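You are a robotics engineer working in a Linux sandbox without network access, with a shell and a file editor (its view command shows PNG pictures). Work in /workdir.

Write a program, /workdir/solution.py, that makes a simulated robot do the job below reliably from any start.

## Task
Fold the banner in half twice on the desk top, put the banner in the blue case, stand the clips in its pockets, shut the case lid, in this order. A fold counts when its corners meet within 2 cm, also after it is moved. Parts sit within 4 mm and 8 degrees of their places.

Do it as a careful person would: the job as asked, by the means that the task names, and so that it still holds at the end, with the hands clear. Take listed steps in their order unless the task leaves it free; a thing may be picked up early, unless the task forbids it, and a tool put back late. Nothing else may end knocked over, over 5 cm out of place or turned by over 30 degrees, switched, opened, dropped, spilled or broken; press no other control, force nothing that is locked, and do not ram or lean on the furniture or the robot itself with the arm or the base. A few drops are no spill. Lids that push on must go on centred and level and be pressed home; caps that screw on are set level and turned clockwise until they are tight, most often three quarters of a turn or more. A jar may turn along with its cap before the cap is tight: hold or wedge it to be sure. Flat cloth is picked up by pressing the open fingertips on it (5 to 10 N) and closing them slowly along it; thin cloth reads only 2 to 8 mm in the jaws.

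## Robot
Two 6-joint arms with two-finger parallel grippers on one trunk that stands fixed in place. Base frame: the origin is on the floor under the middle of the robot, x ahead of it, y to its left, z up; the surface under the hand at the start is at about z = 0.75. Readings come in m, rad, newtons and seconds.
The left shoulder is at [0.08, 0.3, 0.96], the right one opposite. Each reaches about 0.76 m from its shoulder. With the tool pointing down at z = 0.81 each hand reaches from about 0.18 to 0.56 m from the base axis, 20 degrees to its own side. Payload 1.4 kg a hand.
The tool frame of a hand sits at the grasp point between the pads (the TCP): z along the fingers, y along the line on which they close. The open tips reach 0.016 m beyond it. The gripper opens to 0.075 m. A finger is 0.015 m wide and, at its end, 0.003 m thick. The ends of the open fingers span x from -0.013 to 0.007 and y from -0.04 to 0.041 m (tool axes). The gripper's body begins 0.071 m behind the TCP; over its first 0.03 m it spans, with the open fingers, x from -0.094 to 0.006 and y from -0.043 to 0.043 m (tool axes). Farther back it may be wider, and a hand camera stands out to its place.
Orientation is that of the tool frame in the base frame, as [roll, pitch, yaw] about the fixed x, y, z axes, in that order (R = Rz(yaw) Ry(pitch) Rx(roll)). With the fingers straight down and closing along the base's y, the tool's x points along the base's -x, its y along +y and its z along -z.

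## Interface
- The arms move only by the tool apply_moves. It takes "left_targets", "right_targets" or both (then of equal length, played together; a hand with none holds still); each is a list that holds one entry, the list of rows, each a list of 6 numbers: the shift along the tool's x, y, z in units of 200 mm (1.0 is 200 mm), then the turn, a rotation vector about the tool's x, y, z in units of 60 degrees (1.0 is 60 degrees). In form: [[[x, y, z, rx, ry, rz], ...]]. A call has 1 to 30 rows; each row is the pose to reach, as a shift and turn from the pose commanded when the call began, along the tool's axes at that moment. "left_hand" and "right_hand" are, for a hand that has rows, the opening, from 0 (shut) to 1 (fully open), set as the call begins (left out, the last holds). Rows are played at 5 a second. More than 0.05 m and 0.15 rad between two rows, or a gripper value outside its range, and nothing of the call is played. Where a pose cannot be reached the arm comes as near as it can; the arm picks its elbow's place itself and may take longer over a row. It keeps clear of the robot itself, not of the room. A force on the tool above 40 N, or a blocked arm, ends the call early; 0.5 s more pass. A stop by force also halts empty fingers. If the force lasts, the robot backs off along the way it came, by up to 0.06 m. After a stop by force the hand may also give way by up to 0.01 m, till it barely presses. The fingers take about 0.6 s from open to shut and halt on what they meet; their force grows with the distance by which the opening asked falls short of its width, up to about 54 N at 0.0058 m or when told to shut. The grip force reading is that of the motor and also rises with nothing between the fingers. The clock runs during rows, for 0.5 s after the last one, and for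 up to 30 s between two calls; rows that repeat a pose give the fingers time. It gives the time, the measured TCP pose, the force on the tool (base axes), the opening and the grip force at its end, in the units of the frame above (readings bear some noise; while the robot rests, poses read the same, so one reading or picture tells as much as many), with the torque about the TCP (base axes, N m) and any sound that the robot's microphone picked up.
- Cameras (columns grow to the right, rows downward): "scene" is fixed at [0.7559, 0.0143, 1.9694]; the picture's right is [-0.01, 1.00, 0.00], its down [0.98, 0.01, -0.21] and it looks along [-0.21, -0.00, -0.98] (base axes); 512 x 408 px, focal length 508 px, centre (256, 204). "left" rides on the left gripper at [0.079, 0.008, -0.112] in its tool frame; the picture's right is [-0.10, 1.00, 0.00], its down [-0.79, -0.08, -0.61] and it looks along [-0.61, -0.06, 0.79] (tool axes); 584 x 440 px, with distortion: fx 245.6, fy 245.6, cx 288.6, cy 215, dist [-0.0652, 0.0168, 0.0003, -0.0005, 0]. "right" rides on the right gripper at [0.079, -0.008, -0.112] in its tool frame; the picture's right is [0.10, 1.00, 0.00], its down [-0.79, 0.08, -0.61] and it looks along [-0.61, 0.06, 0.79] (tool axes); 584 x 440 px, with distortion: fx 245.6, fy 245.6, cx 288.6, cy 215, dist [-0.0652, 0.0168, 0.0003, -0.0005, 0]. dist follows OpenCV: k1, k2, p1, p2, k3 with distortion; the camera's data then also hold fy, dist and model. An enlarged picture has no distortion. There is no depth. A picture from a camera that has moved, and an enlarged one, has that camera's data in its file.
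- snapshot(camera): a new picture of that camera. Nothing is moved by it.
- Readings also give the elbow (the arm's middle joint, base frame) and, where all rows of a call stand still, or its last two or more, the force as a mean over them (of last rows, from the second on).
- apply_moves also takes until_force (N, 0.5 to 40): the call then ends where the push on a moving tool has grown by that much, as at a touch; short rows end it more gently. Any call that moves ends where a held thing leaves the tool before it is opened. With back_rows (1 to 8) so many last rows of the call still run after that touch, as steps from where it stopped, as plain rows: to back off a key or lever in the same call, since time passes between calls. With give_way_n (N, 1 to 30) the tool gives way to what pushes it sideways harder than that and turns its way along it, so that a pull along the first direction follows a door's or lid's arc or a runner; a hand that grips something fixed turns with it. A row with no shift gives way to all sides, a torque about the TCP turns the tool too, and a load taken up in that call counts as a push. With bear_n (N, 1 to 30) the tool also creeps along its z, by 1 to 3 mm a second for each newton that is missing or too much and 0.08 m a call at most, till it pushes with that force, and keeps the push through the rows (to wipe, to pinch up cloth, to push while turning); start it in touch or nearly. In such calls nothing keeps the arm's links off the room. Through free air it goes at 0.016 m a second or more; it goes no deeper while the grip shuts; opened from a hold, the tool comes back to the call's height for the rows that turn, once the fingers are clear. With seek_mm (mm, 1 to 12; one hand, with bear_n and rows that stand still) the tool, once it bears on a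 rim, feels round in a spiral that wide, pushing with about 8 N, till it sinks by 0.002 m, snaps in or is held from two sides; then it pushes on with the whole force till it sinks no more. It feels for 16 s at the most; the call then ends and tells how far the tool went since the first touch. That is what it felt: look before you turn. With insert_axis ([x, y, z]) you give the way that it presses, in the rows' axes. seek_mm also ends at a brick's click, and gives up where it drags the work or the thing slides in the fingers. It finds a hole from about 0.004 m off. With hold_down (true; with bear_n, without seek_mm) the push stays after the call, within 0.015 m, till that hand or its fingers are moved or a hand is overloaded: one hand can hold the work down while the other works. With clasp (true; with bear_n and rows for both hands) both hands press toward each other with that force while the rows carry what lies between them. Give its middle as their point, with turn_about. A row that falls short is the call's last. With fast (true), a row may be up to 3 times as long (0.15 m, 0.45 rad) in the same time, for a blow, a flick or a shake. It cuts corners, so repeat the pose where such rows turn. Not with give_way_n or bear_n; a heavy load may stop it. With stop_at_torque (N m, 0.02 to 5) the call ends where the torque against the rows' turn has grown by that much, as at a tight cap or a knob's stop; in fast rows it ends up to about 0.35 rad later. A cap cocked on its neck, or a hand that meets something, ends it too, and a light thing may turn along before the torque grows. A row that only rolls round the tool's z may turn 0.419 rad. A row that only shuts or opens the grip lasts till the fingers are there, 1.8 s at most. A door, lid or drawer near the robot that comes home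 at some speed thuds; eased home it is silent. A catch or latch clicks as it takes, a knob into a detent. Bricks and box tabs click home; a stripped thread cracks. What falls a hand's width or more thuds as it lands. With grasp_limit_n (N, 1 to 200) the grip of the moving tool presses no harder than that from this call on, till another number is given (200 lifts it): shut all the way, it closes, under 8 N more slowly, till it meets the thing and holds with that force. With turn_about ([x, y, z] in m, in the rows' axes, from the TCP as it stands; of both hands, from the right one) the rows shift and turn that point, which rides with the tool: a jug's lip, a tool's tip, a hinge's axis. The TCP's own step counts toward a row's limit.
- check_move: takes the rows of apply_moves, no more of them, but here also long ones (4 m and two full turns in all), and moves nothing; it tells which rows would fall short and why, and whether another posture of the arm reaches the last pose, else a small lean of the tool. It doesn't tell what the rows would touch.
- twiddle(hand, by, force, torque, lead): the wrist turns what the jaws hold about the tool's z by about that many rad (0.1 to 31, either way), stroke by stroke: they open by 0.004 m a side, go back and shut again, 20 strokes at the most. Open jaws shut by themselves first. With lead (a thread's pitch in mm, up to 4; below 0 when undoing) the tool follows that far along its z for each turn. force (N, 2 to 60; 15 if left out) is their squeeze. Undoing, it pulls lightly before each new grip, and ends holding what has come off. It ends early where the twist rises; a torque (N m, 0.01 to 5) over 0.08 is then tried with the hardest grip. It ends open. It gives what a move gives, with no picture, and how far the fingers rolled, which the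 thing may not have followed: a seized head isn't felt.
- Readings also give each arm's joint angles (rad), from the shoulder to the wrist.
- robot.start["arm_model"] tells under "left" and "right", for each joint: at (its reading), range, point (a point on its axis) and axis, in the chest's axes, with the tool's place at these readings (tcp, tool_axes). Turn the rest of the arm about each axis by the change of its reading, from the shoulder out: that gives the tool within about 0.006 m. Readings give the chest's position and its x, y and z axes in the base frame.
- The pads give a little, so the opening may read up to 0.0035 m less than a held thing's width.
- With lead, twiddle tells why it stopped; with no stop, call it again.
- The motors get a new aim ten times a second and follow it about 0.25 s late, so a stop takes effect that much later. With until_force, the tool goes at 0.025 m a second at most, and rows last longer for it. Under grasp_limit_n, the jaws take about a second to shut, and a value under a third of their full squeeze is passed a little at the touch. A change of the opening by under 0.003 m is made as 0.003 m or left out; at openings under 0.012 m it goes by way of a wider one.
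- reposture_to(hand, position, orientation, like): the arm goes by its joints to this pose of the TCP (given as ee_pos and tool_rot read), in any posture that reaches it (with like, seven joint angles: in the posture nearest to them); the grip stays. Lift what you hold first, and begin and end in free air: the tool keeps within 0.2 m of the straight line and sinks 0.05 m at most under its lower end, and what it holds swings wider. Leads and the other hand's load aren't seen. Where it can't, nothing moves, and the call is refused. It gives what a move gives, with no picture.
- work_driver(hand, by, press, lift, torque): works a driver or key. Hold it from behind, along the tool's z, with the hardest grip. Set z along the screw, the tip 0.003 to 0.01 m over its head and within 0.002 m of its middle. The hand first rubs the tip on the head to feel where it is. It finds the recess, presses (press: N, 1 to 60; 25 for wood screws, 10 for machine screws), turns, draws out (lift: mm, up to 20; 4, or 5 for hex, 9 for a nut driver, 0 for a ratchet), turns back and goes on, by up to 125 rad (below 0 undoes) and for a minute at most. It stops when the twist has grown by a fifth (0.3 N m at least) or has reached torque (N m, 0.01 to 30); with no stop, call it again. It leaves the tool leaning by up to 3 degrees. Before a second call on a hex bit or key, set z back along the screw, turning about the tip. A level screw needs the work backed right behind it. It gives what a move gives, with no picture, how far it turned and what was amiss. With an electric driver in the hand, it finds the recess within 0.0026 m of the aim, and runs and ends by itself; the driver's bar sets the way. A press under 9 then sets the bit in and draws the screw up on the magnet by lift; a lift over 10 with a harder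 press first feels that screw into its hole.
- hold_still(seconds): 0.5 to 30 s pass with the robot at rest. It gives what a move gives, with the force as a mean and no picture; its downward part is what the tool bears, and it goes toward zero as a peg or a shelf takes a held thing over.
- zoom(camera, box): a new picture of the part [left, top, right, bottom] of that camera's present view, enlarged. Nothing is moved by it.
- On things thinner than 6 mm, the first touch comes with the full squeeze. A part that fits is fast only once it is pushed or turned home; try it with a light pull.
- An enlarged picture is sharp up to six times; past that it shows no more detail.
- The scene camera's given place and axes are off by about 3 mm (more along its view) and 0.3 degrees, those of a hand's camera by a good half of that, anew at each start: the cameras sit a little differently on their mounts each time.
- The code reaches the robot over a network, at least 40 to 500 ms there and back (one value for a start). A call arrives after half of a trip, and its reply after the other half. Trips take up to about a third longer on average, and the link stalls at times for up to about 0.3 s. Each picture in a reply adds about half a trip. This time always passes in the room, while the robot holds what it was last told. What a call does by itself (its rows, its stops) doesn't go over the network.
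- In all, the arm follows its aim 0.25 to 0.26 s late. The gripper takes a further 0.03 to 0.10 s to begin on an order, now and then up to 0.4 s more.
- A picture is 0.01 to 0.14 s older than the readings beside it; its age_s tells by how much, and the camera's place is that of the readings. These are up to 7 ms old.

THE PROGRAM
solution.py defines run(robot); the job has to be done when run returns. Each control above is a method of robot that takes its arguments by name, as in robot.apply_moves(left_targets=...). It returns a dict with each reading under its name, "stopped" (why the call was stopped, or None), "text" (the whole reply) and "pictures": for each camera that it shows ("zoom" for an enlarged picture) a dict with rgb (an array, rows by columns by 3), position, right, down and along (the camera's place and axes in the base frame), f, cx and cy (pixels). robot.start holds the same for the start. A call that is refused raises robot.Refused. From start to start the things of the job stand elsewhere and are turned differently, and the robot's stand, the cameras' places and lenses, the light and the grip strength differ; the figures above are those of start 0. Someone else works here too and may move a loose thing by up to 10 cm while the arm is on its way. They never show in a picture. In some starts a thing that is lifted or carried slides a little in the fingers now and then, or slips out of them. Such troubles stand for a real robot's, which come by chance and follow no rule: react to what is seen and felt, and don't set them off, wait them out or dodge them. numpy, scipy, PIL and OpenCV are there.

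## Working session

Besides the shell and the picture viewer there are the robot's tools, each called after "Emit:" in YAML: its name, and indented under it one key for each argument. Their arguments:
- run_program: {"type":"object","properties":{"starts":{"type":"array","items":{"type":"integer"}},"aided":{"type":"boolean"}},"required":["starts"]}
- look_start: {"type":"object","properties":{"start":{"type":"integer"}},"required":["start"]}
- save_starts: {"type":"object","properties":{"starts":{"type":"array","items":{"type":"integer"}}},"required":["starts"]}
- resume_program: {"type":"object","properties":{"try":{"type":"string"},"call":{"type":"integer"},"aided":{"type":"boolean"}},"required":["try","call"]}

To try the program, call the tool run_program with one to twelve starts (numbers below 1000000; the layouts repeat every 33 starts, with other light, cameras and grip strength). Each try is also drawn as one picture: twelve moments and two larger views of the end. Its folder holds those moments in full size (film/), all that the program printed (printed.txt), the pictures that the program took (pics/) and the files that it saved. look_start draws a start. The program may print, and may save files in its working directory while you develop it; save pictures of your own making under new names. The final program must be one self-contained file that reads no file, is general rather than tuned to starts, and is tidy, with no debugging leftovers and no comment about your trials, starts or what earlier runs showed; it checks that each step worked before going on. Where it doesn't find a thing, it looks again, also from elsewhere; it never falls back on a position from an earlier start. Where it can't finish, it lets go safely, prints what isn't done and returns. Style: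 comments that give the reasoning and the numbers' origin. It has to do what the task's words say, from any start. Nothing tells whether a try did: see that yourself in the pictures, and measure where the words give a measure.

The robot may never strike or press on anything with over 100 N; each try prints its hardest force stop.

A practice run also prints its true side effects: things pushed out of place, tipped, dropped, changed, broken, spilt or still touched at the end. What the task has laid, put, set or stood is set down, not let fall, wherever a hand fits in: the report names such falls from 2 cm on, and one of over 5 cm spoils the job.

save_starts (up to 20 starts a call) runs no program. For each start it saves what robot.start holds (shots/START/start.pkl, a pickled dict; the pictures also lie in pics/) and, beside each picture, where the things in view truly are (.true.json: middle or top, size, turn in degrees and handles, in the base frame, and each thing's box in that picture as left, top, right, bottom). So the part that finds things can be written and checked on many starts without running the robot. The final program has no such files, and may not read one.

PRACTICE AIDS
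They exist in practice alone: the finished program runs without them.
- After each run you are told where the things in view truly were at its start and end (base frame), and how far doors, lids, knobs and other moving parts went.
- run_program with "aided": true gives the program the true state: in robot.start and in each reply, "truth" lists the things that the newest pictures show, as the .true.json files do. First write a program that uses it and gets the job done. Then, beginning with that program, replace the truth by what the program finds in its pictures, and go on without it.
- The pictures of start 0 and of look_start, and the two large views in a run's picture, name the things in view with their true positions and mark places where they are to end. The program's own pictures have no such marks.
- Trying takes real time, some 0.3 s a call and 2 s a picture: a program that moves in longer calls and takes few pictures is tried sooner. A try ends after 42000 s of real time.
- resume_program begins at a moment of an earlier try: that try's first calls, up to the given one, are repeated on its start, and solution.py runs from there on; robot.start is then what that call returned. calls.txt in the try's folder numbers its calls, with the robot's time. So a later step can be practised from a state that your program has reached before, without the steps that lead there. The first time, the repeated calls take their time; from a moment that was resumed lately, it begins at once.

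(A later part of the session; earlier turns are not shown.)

```bash
cd /workdir && ls -la . src dev && wc -l src/*.py
```

```text
.:
total 172
drwxr-xr-x 11 agent agent   4096 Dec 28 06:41 .
drwxr-xr-x 22 root  root    4096 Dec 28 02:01 ..
drwxr-xr-x  2 agent agent   4096 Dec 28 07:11 __pycache__
drwxr-xr-x  2 agent agent   4096 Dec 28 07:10 dev
drwxr-xr-x  3 agent agent   4096 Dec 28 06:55 old
drwxr-xr-x  2 agent agent   4096 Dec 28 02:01 pics
drwxr-xr-x 77 agent agent   4096 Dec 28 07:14 runs
drwxr-xr-x 35 agent agent   4096 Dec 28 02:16 shots
-rw-r--r--  1 agent agent 120909 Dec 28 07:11 solution.py
drwxr-xr-x  2 agent agent   4096 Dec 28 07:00 src
drwxr-xr-x  3 agent agent   4096 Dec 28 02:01 start0
drwxr-xr-x  3 agent agent   4096 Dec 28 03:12 v

dev:
total 184
drwxr-xr-x  2 agent agent 4096 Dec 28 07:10 .
drwxr-xr-x 11 agent agent 4096 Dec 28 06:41 ..
-rw-r--r--  1 agent agent 1323 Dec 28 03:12 am.py
-rwxr-xr-x  1 agent agent  122 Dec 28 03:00 b.sh
-rw-r--r--  1 agent agent 2663 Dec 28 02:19 base0.py
-rw-r--r--  1 agent agent 2654 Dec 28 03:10 cm.py
-rw-r--r--  1 agent agent 1882 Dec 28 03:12 cm2.py
-rw-r--r--  1 agent agent 2870 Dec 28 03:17 cm3.py
-rw-r--r--  1 agent agent 1325 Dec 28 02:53 colstat.py
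-rw-r--r--  1 agent agent 8577 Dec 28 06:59 dbg.py
-rw-r--r--  1 agent agent 1052 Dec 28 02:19 e1.py
-rw-r--r--  1 agent agent  471 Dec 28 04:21 e10.py
-rw-r--r--  1 agent agent 4823 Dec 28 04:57 e11.py
-rw-r--r--  1 agent agent 6113 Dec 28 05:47 e12.py
-rw-r--r--  1 agent agent 1114 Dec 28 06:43 e13.py
-rw-r--r--  1 agent agent  735 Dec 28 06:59 e14.py
-rw-r--r--  1 agent agent  982 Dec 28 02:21 e2.py
-rw-r--r--  1 agent agent 1184 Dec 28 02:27 e3.py
-rw-r--r--  1 agent agent 1879 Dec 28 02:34 e4.py
-rw-r--r--  1 agent agent 2069 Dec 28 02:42 e5.py
-rw-r--r--  1 agent agent 2332 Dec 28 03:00 e6.py
-rw-r--r--  1 agent agent 1106 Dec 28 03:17 e7.py
-rw-r--r--  1 agent agent   66 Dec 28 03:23 e8.py
-rw-r--r--  1 agent agent 2715 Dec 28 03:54 e9.py
-rw-r--r--  1 agent agent 1027 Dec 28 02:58 kfit.py
-rwxr-xr-x  1 agent agent  228 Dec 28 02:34 last.sh
-rw-r--r--  1 agent agent  390 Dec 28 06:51 lib.py
-rw-r--r--  1 agent agent 8791 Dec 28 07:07 mock.py
-rwxr-xr-x  1 agent agent  181 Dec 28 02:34 pics.sh
-rw-r--r--  1 agent agent 1328 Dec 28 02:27 poseerr.py
-rw-r--r--  1 agent agent 1210 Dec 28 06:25 ps.py
-rwxr-xr-x  1 agent agent  438 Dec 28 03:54 r.sh
-rw-r--r--  1 agent agent  518 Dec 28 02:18 sheet.py
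-rw-r--r--  1 agent agent  396 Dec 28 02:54 t1.py
-rw-r--r--  1 agent agent 1324 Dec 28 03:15 t2.py
-rw-r--r--  1 agent agent 1003 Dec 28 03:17 t3.py
-rw-r--r--  1 agent agent  762 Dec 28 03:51 t4.py
-rw-r--r--  1 agent agent 1420 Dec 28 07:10 t5.py
-rw-r--r--  1 agent agent 1005 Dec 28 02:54 tv.py
-rwxr-xr-x  1 agent agent  874 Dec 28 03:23 views.sh

src:
total 140
drwxr-xr-x  2 agent agent  4096 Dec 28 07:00 .
drwxr-xr-x 11 agent agent  4096 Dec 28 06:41 ..
-rw-r--r--  1 agent agent 15608 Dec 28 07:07 10_motion.py
-rw-r--r--  1 agent agent  5098 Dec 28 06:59 20_pictures.py
-rw-r--r--  1 agent agent  7053 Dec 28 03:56 25_fitting.py
-rw-r--r--  1 agent agent  3746 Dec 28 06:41 27_models.py
-rw-r--r--  1 agent agent  7348 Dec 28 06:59 30_bannerview.py
-rw-r--r--  1 agent agent  2234 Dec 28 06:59 35_clipview.py
-rw-r--r--  1 agent agent  9831 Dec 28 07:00 40_eyes.py
-rw-r--r--  1 agent agent  4964 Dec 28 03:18 45_calibration.py
-rw-r--r--  1 agent agent  3798 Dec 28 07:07 48_crew.py
-rw-r--r--  1 agent agent 12669 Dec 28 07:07 50_cloth.py
-rw-r--r--  1 agent agent  8743 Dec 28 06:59 55_spread.py
-rw-r--r--  1 agent agent  7821 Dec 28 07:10 60_fold.py
-rw-r--r--  1 agent agent  3555 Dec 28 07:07 65_stow.py
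-rw-r--r--  1 agent agent 15536 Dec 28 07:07 70_clips.py
-rw-r--r--  1 agent agent  3593 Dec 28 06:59 80_lid.py
   349 src/10_motion.py
   109 src/20_pictures.py
   132 src/25_fitting.py
    71 src/27_models.py
   132 src/30_bannerview.py
    47 src/35_clipview.py
   157 src/40_eyes.py
    91 src/45_calibration.py
    83 src/48_crew.py
   226 src/50_cloth.py
   153 src/55_spread.py
   132 src/60_fold.py
    65 src/65_stow.py
   260 src/70_clips.py
    69 src/80_lid.py
  2076 total
```

```bash
cd /workdir && cat src/00*.py 2>/dev/null; cat src/10_motion.py
```

```text
from copy import copy
from functools import lru_cache
from itertools import chain, product

import numpy as np
import cv2
from scipy import ndimage
from scipy.optimize import least_squares
from scipy.spatial.transform import Rotation

# ---------------------------------------------------------------------------------------------
# Geometry of the arms
# ---------------------------------------------------------------------------------------------

HANDS = ("left", "right")
SIDE = {"left": 1.0, "right": -1.0}
OTHER = {"left": "right", "right": "left"}
DESK_Z = 0.75
TIP = 0.016  # the fingertips reach this far beyond the TCP
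FULL_GAP = 0.075
ROW_TIME, LONGEST_ROW = 0.2, 0.11
UP = np.array([0.0, 0.0, 1.0])
POINTING_DOWN = np.diag([-1.0, 1.0, -1.0])

# Link sizes and joint ranges, read off robot.start["arm_model"].
ARM_ROOT = {hand: np.array([0.06, 0.3 * SIDE[hand]]) for hand in HANDS}
SHOULDER_OUT, SHOULDER_Z = 0.02, 0.96
UPPER_ARM, FOREARM, WRIST_LINK, ELBOW_ZERO = 0.264, 0.2523, 0.074, 0.240
WRIST_TO_TCP = np.array([0.0437, 0.0, 0.1664])
JOINT_LOW = np.array([-2.58, -1.536, 0.30, -1.536, -1.536, -2.059])
JOINT_HIGH = np.array([2.58, 2.059, 3.054, 1.536, 1.536, 2.059])
MOST_TWIST = 1.92  # of the hand's yaw from the arm's own direction: the last joint's range, less a margin
# Friction stops each joint short of its command; this is four fifths of that angle, so as not to overshoot.
JOINT_DRAG = np.radians([0.25, 1.0, 0.8, 0.6, 0.35, 0.6])
# Spheres (x, y, z, radius in the tool's axes) round wrist, gripper, fingers and camera, sized from pictures.
HAND_SPHERES = np.array([[-0.044, 0, -0.166, 0.045], [-0.044, 0, -0.115, 0.052], [-0.04, 0.035, -0.07, 0.035],
                         [-0.04, -0.035, -0.07, 0.035], [-0.02, 0.035, -0.03, 0.022], [-0.02, -0.035, -0.03, 0.022],
                         [-0.003, 0.025, 0.004, 0.012], [-0.003, -0.025, 0.004, 0.012], [0.035, 0, -0.125, 0.022],
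                         [0.079, 0, -0.112, 0.025]])


class Trouble(Exception):
    """A step failed in a way that the program cannot mend."""


def unit(v):
    return np.asarray(v, float) / (np.linalg.norm(v) + 1e-12)


def norm(v):
    return float(np.linalg.norm(v))


def wrap(angle, period=2 * np.pi):
    return (angle + period / 2) % period - period / 2


def bearing(v):
    return float(np.arctan2(v[1], v[0]))


def heading(angle):
    return np.array([np.cos(angle), np.sin(angle)])


def across(v):
    """The plane vector v turned a quarter turn to the left."""
    return np.array([-v[1], v[0]])


def at(xy, height):
    """The point this high above the desk."""
    return np.array([xy[0], xy[1], DESK_Z + height])


def turn(rotvec):
    return cv2.Rodrigues(np.asarray(rotvec, float))[0]


def yawed(yaw):
    return turn(UP * yaw)


def turn_between(a, b):
    """Rotation vector, in base axes, that takes orientation a to b."""
    return Rotation.from_matrix(b @ a.T).as_rotvec()


def tool(yaw, tilt=0.0, toward=None):
    """Fingers down, closing across the direction yaw, then swung out by tilt toward a bearing."""
    toward = yaw if toward is None else toward
    axis = np.array([np.sin(toward), -np.cos(toward), 0.0])
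    return turn(axis * tilt) @ turn(UP * yaw) @ POINTING_DOWN


def outward(hand, point):
    """The bearing of a point as seen from the arm's first joint."""
    return bearing(np.asarray(point)[:2] - ARM_ROOT[hand])


def joints_for(hand, position, axes):
    """Inverse kinematics: the six joint angles, and by how far (m) the pose is beyond the stretched arm."""
    wrist = position - axes @ WRIST_TO_TCP
    swing = outward(hand, wrist)
    local = turn(-UP * swing) @ axes
    sideways = np.arcsin(np.clip(local[1, 2], -1, 1))
    pitch = np.arctan2(local[0, 2], local[2, 2]) % (2 * np.pi)
    roll = bearing(((turn([0, pitch, 0]) @ turn([-sideways, 0, 0])).T @ local)[:, 0])
    out = norm(wrist[:2] - ARM_ROOT[hand]) - SHOULDER_OUT - WRIST_LINK * np.sin(pitch)
    up = wrist[2] - SHOULDER_Z - WRIST_LINK * np.cos(pitch)
    span = np.hypot(out, up)
    bend = np.arccos(np.clip((span**2 - UPPER_ARM**2 - FOREARM**2) / (2 * UPPER_ARM * FOREARM), -1, 1))
    shoulder = np.arctan2(out, up) - np.arctan2(FOREARM * np.sin(bend), UPPER_ARM + FOREARM * np.cos(bend))
    elbow = bend + ELBOW_ZERO
    joints = np.array([swing, shoulder, elbow, wrap(pitch - shoulder - elbow), sideways, roll])
    return joints, max(0.0, span - UPPER_ARM - FOREARM)


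def pose_for(hand, joints):
    """Forward kinematics."""
    swing, shoulder, elbow, wrist, sideways, roll = joints
    slopes = np.array([shoulder, shoulder + elbow - ELBOW_ZERO, shoulder + elbow + wrist])
    links = np.array([UPPER_ARM, FOREARM, WRIST_LINK])
    centre = np.append(ARM_ROOT[hand] + heading(swing) * (SHOULDER_OUT + links @ np.sin(slopes)),
                       SHOULDER_Z + links @ np.cos(slopes))
    axes = turn(UP * swing) @ turn([0, slopes[2], 0]) @ turn([-sideways, 0, 0]) @ turn(UP * roll)
    return centre + axes @ WRIST_TO_TCP, axes


def jacobian(hand, joints):
    """Shift and turn of the tool (rows) for each joint (columns)."""
    position, axes = pose_for(hand, joints)
    nudged = [pose_for(hand, joints + 1e-5 * step) for step in np.eye(6)]
    return np.array([np.append(p - position, turn_between(axes, r)) for p, r in nudged]).T / 1e-5


def joint_room(hand, position, axes):
    """How far (rad) the joint nearest to a limit stays from it at this pose; below 0 if out of reach."""
    joints, beyond = joints_for(hand, position, axes)
    return float(np.minimum(joints - JOINT_LOW, JOINT_HIGH - joints).min()) - 10 * beyond


def blend(a, b, share):
    return a[0] + (b[0] - a[0]) * share, turn(turn_between(a[1], b[1]) * share) @ a[1]


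def stride(a, b):
    """The distance between two poses; as in a row's limits, 3 rad count as a metre."""
    return max(norm(b[0] - a[0]), norm(turn_between(a[1], b[1])) / 3)


def within_reach(hand, pose):
    """The pose, with the fingers swung outward as far as it takes to keep the joints off their limits."""
    point, axes = pose
    pivot = np.append(-across(heading(outward(hand, point))), 0)
    best, most = pose, -np.inf
    for tilt in np.arange(0, 1.2, 0.03):
        leaning = turn(pivot * tilt) @ axes
        room = joint_room(hand, point, leaning)
        if room > 0.05:
            return point, leaning
        if room > most + 0.01:
            best, most = (point, leaning), room
    return best


def swung(hand, a, b, share):
    """A pose between a and b on an arc round the arm's root, on which no joint turns the long way round."""
    polar = [np.array([outward(hand, p), norm(p[:2] - ARM_ROOT[hand]), p[2]]) for p, _ in (a, b)]
    swing, radius, z = polar[0] + share * (polar[1] - polar[0])
    joints = [joints_for(hand, *pose)[0] for pose in (a, b)]
    axes = pose_for(hand, joints[0] + share * (joints[1] - joints[0]))[1]
    return np.append(ARM_ROOT[hand] + radius * heading(swing), z), axes


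def arm_spheres(hand, pose):
    """Middles and radii of spheres that hold the arm from the elbow on."""
    point, axes = pose
    swing, shoulder, elbow, wrist = joints_for(hand, point, axes)[0][:4]

    def along(slope):
        return np.append(np.sin(slope) * heading(swing), np.cos(slope))

    joint = np.append(ARM_ROOT[hand] + SHOULDER_OUT * heading(swing), SHOULDER_Z) + UPPER_ARM * along(shoulder)
    forearm = joint + np.outer(np.linspace(0, FOREARM, 5), along(shoulder + elbow - ELBOW_ZERO))
    motor = point - axes @ WRIST_TO_TCP + 0.055 * along(shoulder + elbow + wrist - np.pi / 2)
    middles = np.vstack([forearm, motor, point + HAND_SPHERES[:, :3] @ axes.T])
    return middles, np.concatenate([[0.05] * 5, [0.042], HAND_SPHERES[:, 3]])


def between_arms(poses):
    """How far the two arms stay from each other."""
    (left, left_radii), (right, right_radii) = (arm_spheres(hand, poses[hand]) for hand in HANDS)
    return float((np.linalg.norm(left[:, None] - right, axis=-1) - left_radii[:, None] - right_radii).min())


def off_trunk(hand, pose):
    """How far the hand stays from the beam that carries the arms, whose corner was measured in pictures."""
    middles, radii = arm_spheres(hand, pose)
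    return float((np.linalg.norm(np.maximum(np.abs(middles) - [0.163, 0.44, 0.85], 0), axis=1) - radii).min())


def yaw_of(axes):
    """The yaw that tool() was given, for a tool that leans by less than a quarter turn."""
    lean = np.cross(axes[:, 2], -UP)
    return bearing(turn(unit(lean) * np.arccos(np.clip(-axes[2, 2], -1, 1))) @ -axes[:, 0])


def upright(hand, point, yaw=None, room=0.15):
    """The pose at a point with the fingers as near to vertical as the reach allows."""
    point, out = np.array(point, float), outward(hand, point)
    yaw = out if yaw is None else out + np.clip(wrap(yaw - out), -1.8, 1.8)
    poses = [(point, tool(yaw, tilt, out)) for tilt in np.arange(0, 1.6, 0.04)]
    rooms = [min(joint_room(hand, *pose), room) for pose in poses]
    return poses[int(np.argmax(rooms))]


def fingertips(pose):
    return pose[0] + TIP * pose[1][:, 2]


def fingertips_at(hand, point, axes):
    """The pose with the fingertips at a point, its axes turned and swung outward no more than the joints require."""
    out = outward(hand, point)
    twist = wrap(yaw_of(axes) - out)
    axes = yawed(np.clip(twist, -MOST_TWIST, MOST_TWIST) - twist) @ axes
    best, most = None, -np.inf
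    for tilt in np.arange(0, 1.6, 0.04):
        leaning = turn(np.append(-across(heading(out)), 0) * tilt) @ axes
        pose = point - TIP * leaning[:, 2], leaning
        room = joint_room(hand, *pose)
        if room > 0.11:
            return pose
        if room > most + 0.01:
            best, most = pose, room
    return best


class Arms:
    """Moves the hands to true poses in the base frame, making up for the joints' zero errors and friction."""

    def __init__(self, robot):
        self.robot = robot
        self.state = robot.start
        self.zero_error = {hand: np.zeros(6) for hand in HANDS}
        self.sent, self.aim, self.lead = {}, {}, {}
        self.clicks = 0
        for hand in HANDS:
            self.take_reading_as_aim(hand)

    def reading(self, hand):
        axes = Rotation.from_euler("xyz", self.state[hand + "_tool_rot"]).as_matrix()
        return np.array(self.state[hand + "_ee_pos"]), axes

    def joints(self, hand):
        return joints_for(hand, *self.reading(hand))[0] + self.zero_error[hand]

    def pose(self, hand):
        return pose_for(hand, self.joints(hand))

    def gap(self, hand):
        return self.state[hand + "_finger_gap"]

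    def set_zero_error(self, hand, zero_error):
        self.aim[hand] = pose_for(hand, joints_for(hand, *self.aim[hand])[0] + zero_error - self.zero_error[hand])
        self.zero_error[hand] = zero_error

    def take_reading_as_aim(self, hand):
        self.sent[hand], self.aim[hand], self.lead[hand] = self.reading(hand), self.pose(hand), np.zeros(6)

    def _commands(self, hand, poses):
        """The poses to ask for: each joint's command leads by its drag in the direction in which it moves."""
        commands, before = [], joints_for(hand, *self.aim[hand])[0]
        for pose in poses:
            joints, lead = joints_for(hand, *pose)[0], self.lead[hand]
            self.lead[hand] = np.clip(lead + 3 * (joints - before), np.minimum(lead, -JOINT_DRAG), np.maximum(lead, JOINT_DRAG))
            commands.append(pose_for(hand, np.clip(joints + self.lead[hand] - self.zero_error[hand], JOINT_LOW, JOINT_HIGH)))
            before = joints
        return commands

    def play(self, rows, gaps=None, **options):
        """One call of apply_moves. Returns why it was stopped, if it was."""
        commands = {hand: self._commands(hand, poses) for hand, poses in rows.items()}
        for hand, poses in commands.items():
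            origin, axes = self.sent[hand]
            options[hand + "_targets"] = [[
                (axes.T @ (p - origin) / 0.2).tolist() + (axes.T @ turn_between(axes, r) / (np.pi / 3)).tolist()
                for p, r in poses]]
            if max(map(stride, [self.sent[hand]] + poses, poses)) > 0.049:
                options["fast"] = True
        for hand, gap in (gaps or {}).items():
            options[hand + "_hand"] = float(np.clip(gap / FULL_GAP, 0, 1))
        self.state = self.robot.apply_moves(**options)
        self.clicks += "click" in self.state["text"]
        for hand, poses in rows.items():
            if self.state["stopped"]:
                self.take_reading_as_aim(hand)
            else:
                self.sent[hand], self.aim[hand] = commands[hand][-1], poses[-1]
        return self.state["stopped"]

    def follow(self, paths, speed=0.2, gaps=None, wait=0, **options):
        """Move the hands in step through their waypoints; speed is in m/s, or a list with one for each leg."""
        legs = len(next(iter(paths.values())))
        rows = {hand: [] for hand in paths}
        for leg, pace in enumerate(np.broadcast_to(speed, legs)):
            ends = {hand: (path[leg - 1] if leg else self.aim[hand], path[leg]) for hand, path in paths.items()}
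            count = max(1, int(np.ceil(max(stride(*pair) for pair in ends.values()) / (ROW_TIME * pace))))
            shares = np.arange(1, count + 1) / count
            if leg == legs - 1 and pace > 0.15:
                shares = np.insert(shares, -1, 1 - 0.25 / count)  # a gentle stop, as the wrist trails
            for hand, pair in ends.items():
                rows[hand] += [within_reach(hand, blend(*pair, share)) for share in shares]
        return self.play_all(rows, gaps, wait, **options)

    def play_all(self, rows, gaps=None, wait=0, **options):
        """Any number of rows; a hand that has fewer waits for the other."""
        count = max(map(len, rows.values())) + wait
        steps = {hand: [self.aim[hand]] for hand in rows}
        for index in range(count):
            ends = {hand: (steps[hand][-1], poses[min(index, len(poses) - 1)]) for hand, poses in rows.items()}
            parts = 1 + int(max(stride(*pair) for pair in ends.values()) / LONGEST_ROW)
            for hand, pair in ends.items():
                steps[hand] += [blend(*pair, part / parts) for part in range(1, parts + 1)]
        for first in range(1, len(next(iter(steps.values()))), 30):
            stopped = self.play({hand: poses[first:first + 30] for hand, poses in steps.items()}, gaps, **options)
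            if stopped:
                return stopped
        return None

    def go(self, hand, *waypoints, gap=None, **options):
        return self.follow({hand: list(waypoints)}, gaps=None if gap is None else {hand: gap}, **options)

    def grip(self, gaps, **options):
        return self.play({hand: [self.aim[hand]] for hand in gaps}, gaps, **options)

    def settle(self, hands, tolerance=0.001, tries=4):
        """Nudge the joints' commands till the hands, which must be free of contact, rest at their aims."""
        for _ in range(tries):
            off = [hand for hand in hands if stride(self.pose(hand), self.aim[hand]) > tolerance]
            if not off:
                return
            for hand in off:
                miss = joints_for(hand, *self.aim[hand])[0] - self.joints(hand)
                way = np.sign(miss)
                # A joint sticks till its command is a whole drag ahead; what it already has of that counts.
                lead = way * np.maximum(way * (self.lead[hand] + miss), 0.8 * JOINT_DRAG)
                self.lead[hand] = np.where(np.abs(miss) > 0.001, lead, self.lead[hand])
            self.play({hand: [self.aim[hand]] for hand in off})
```

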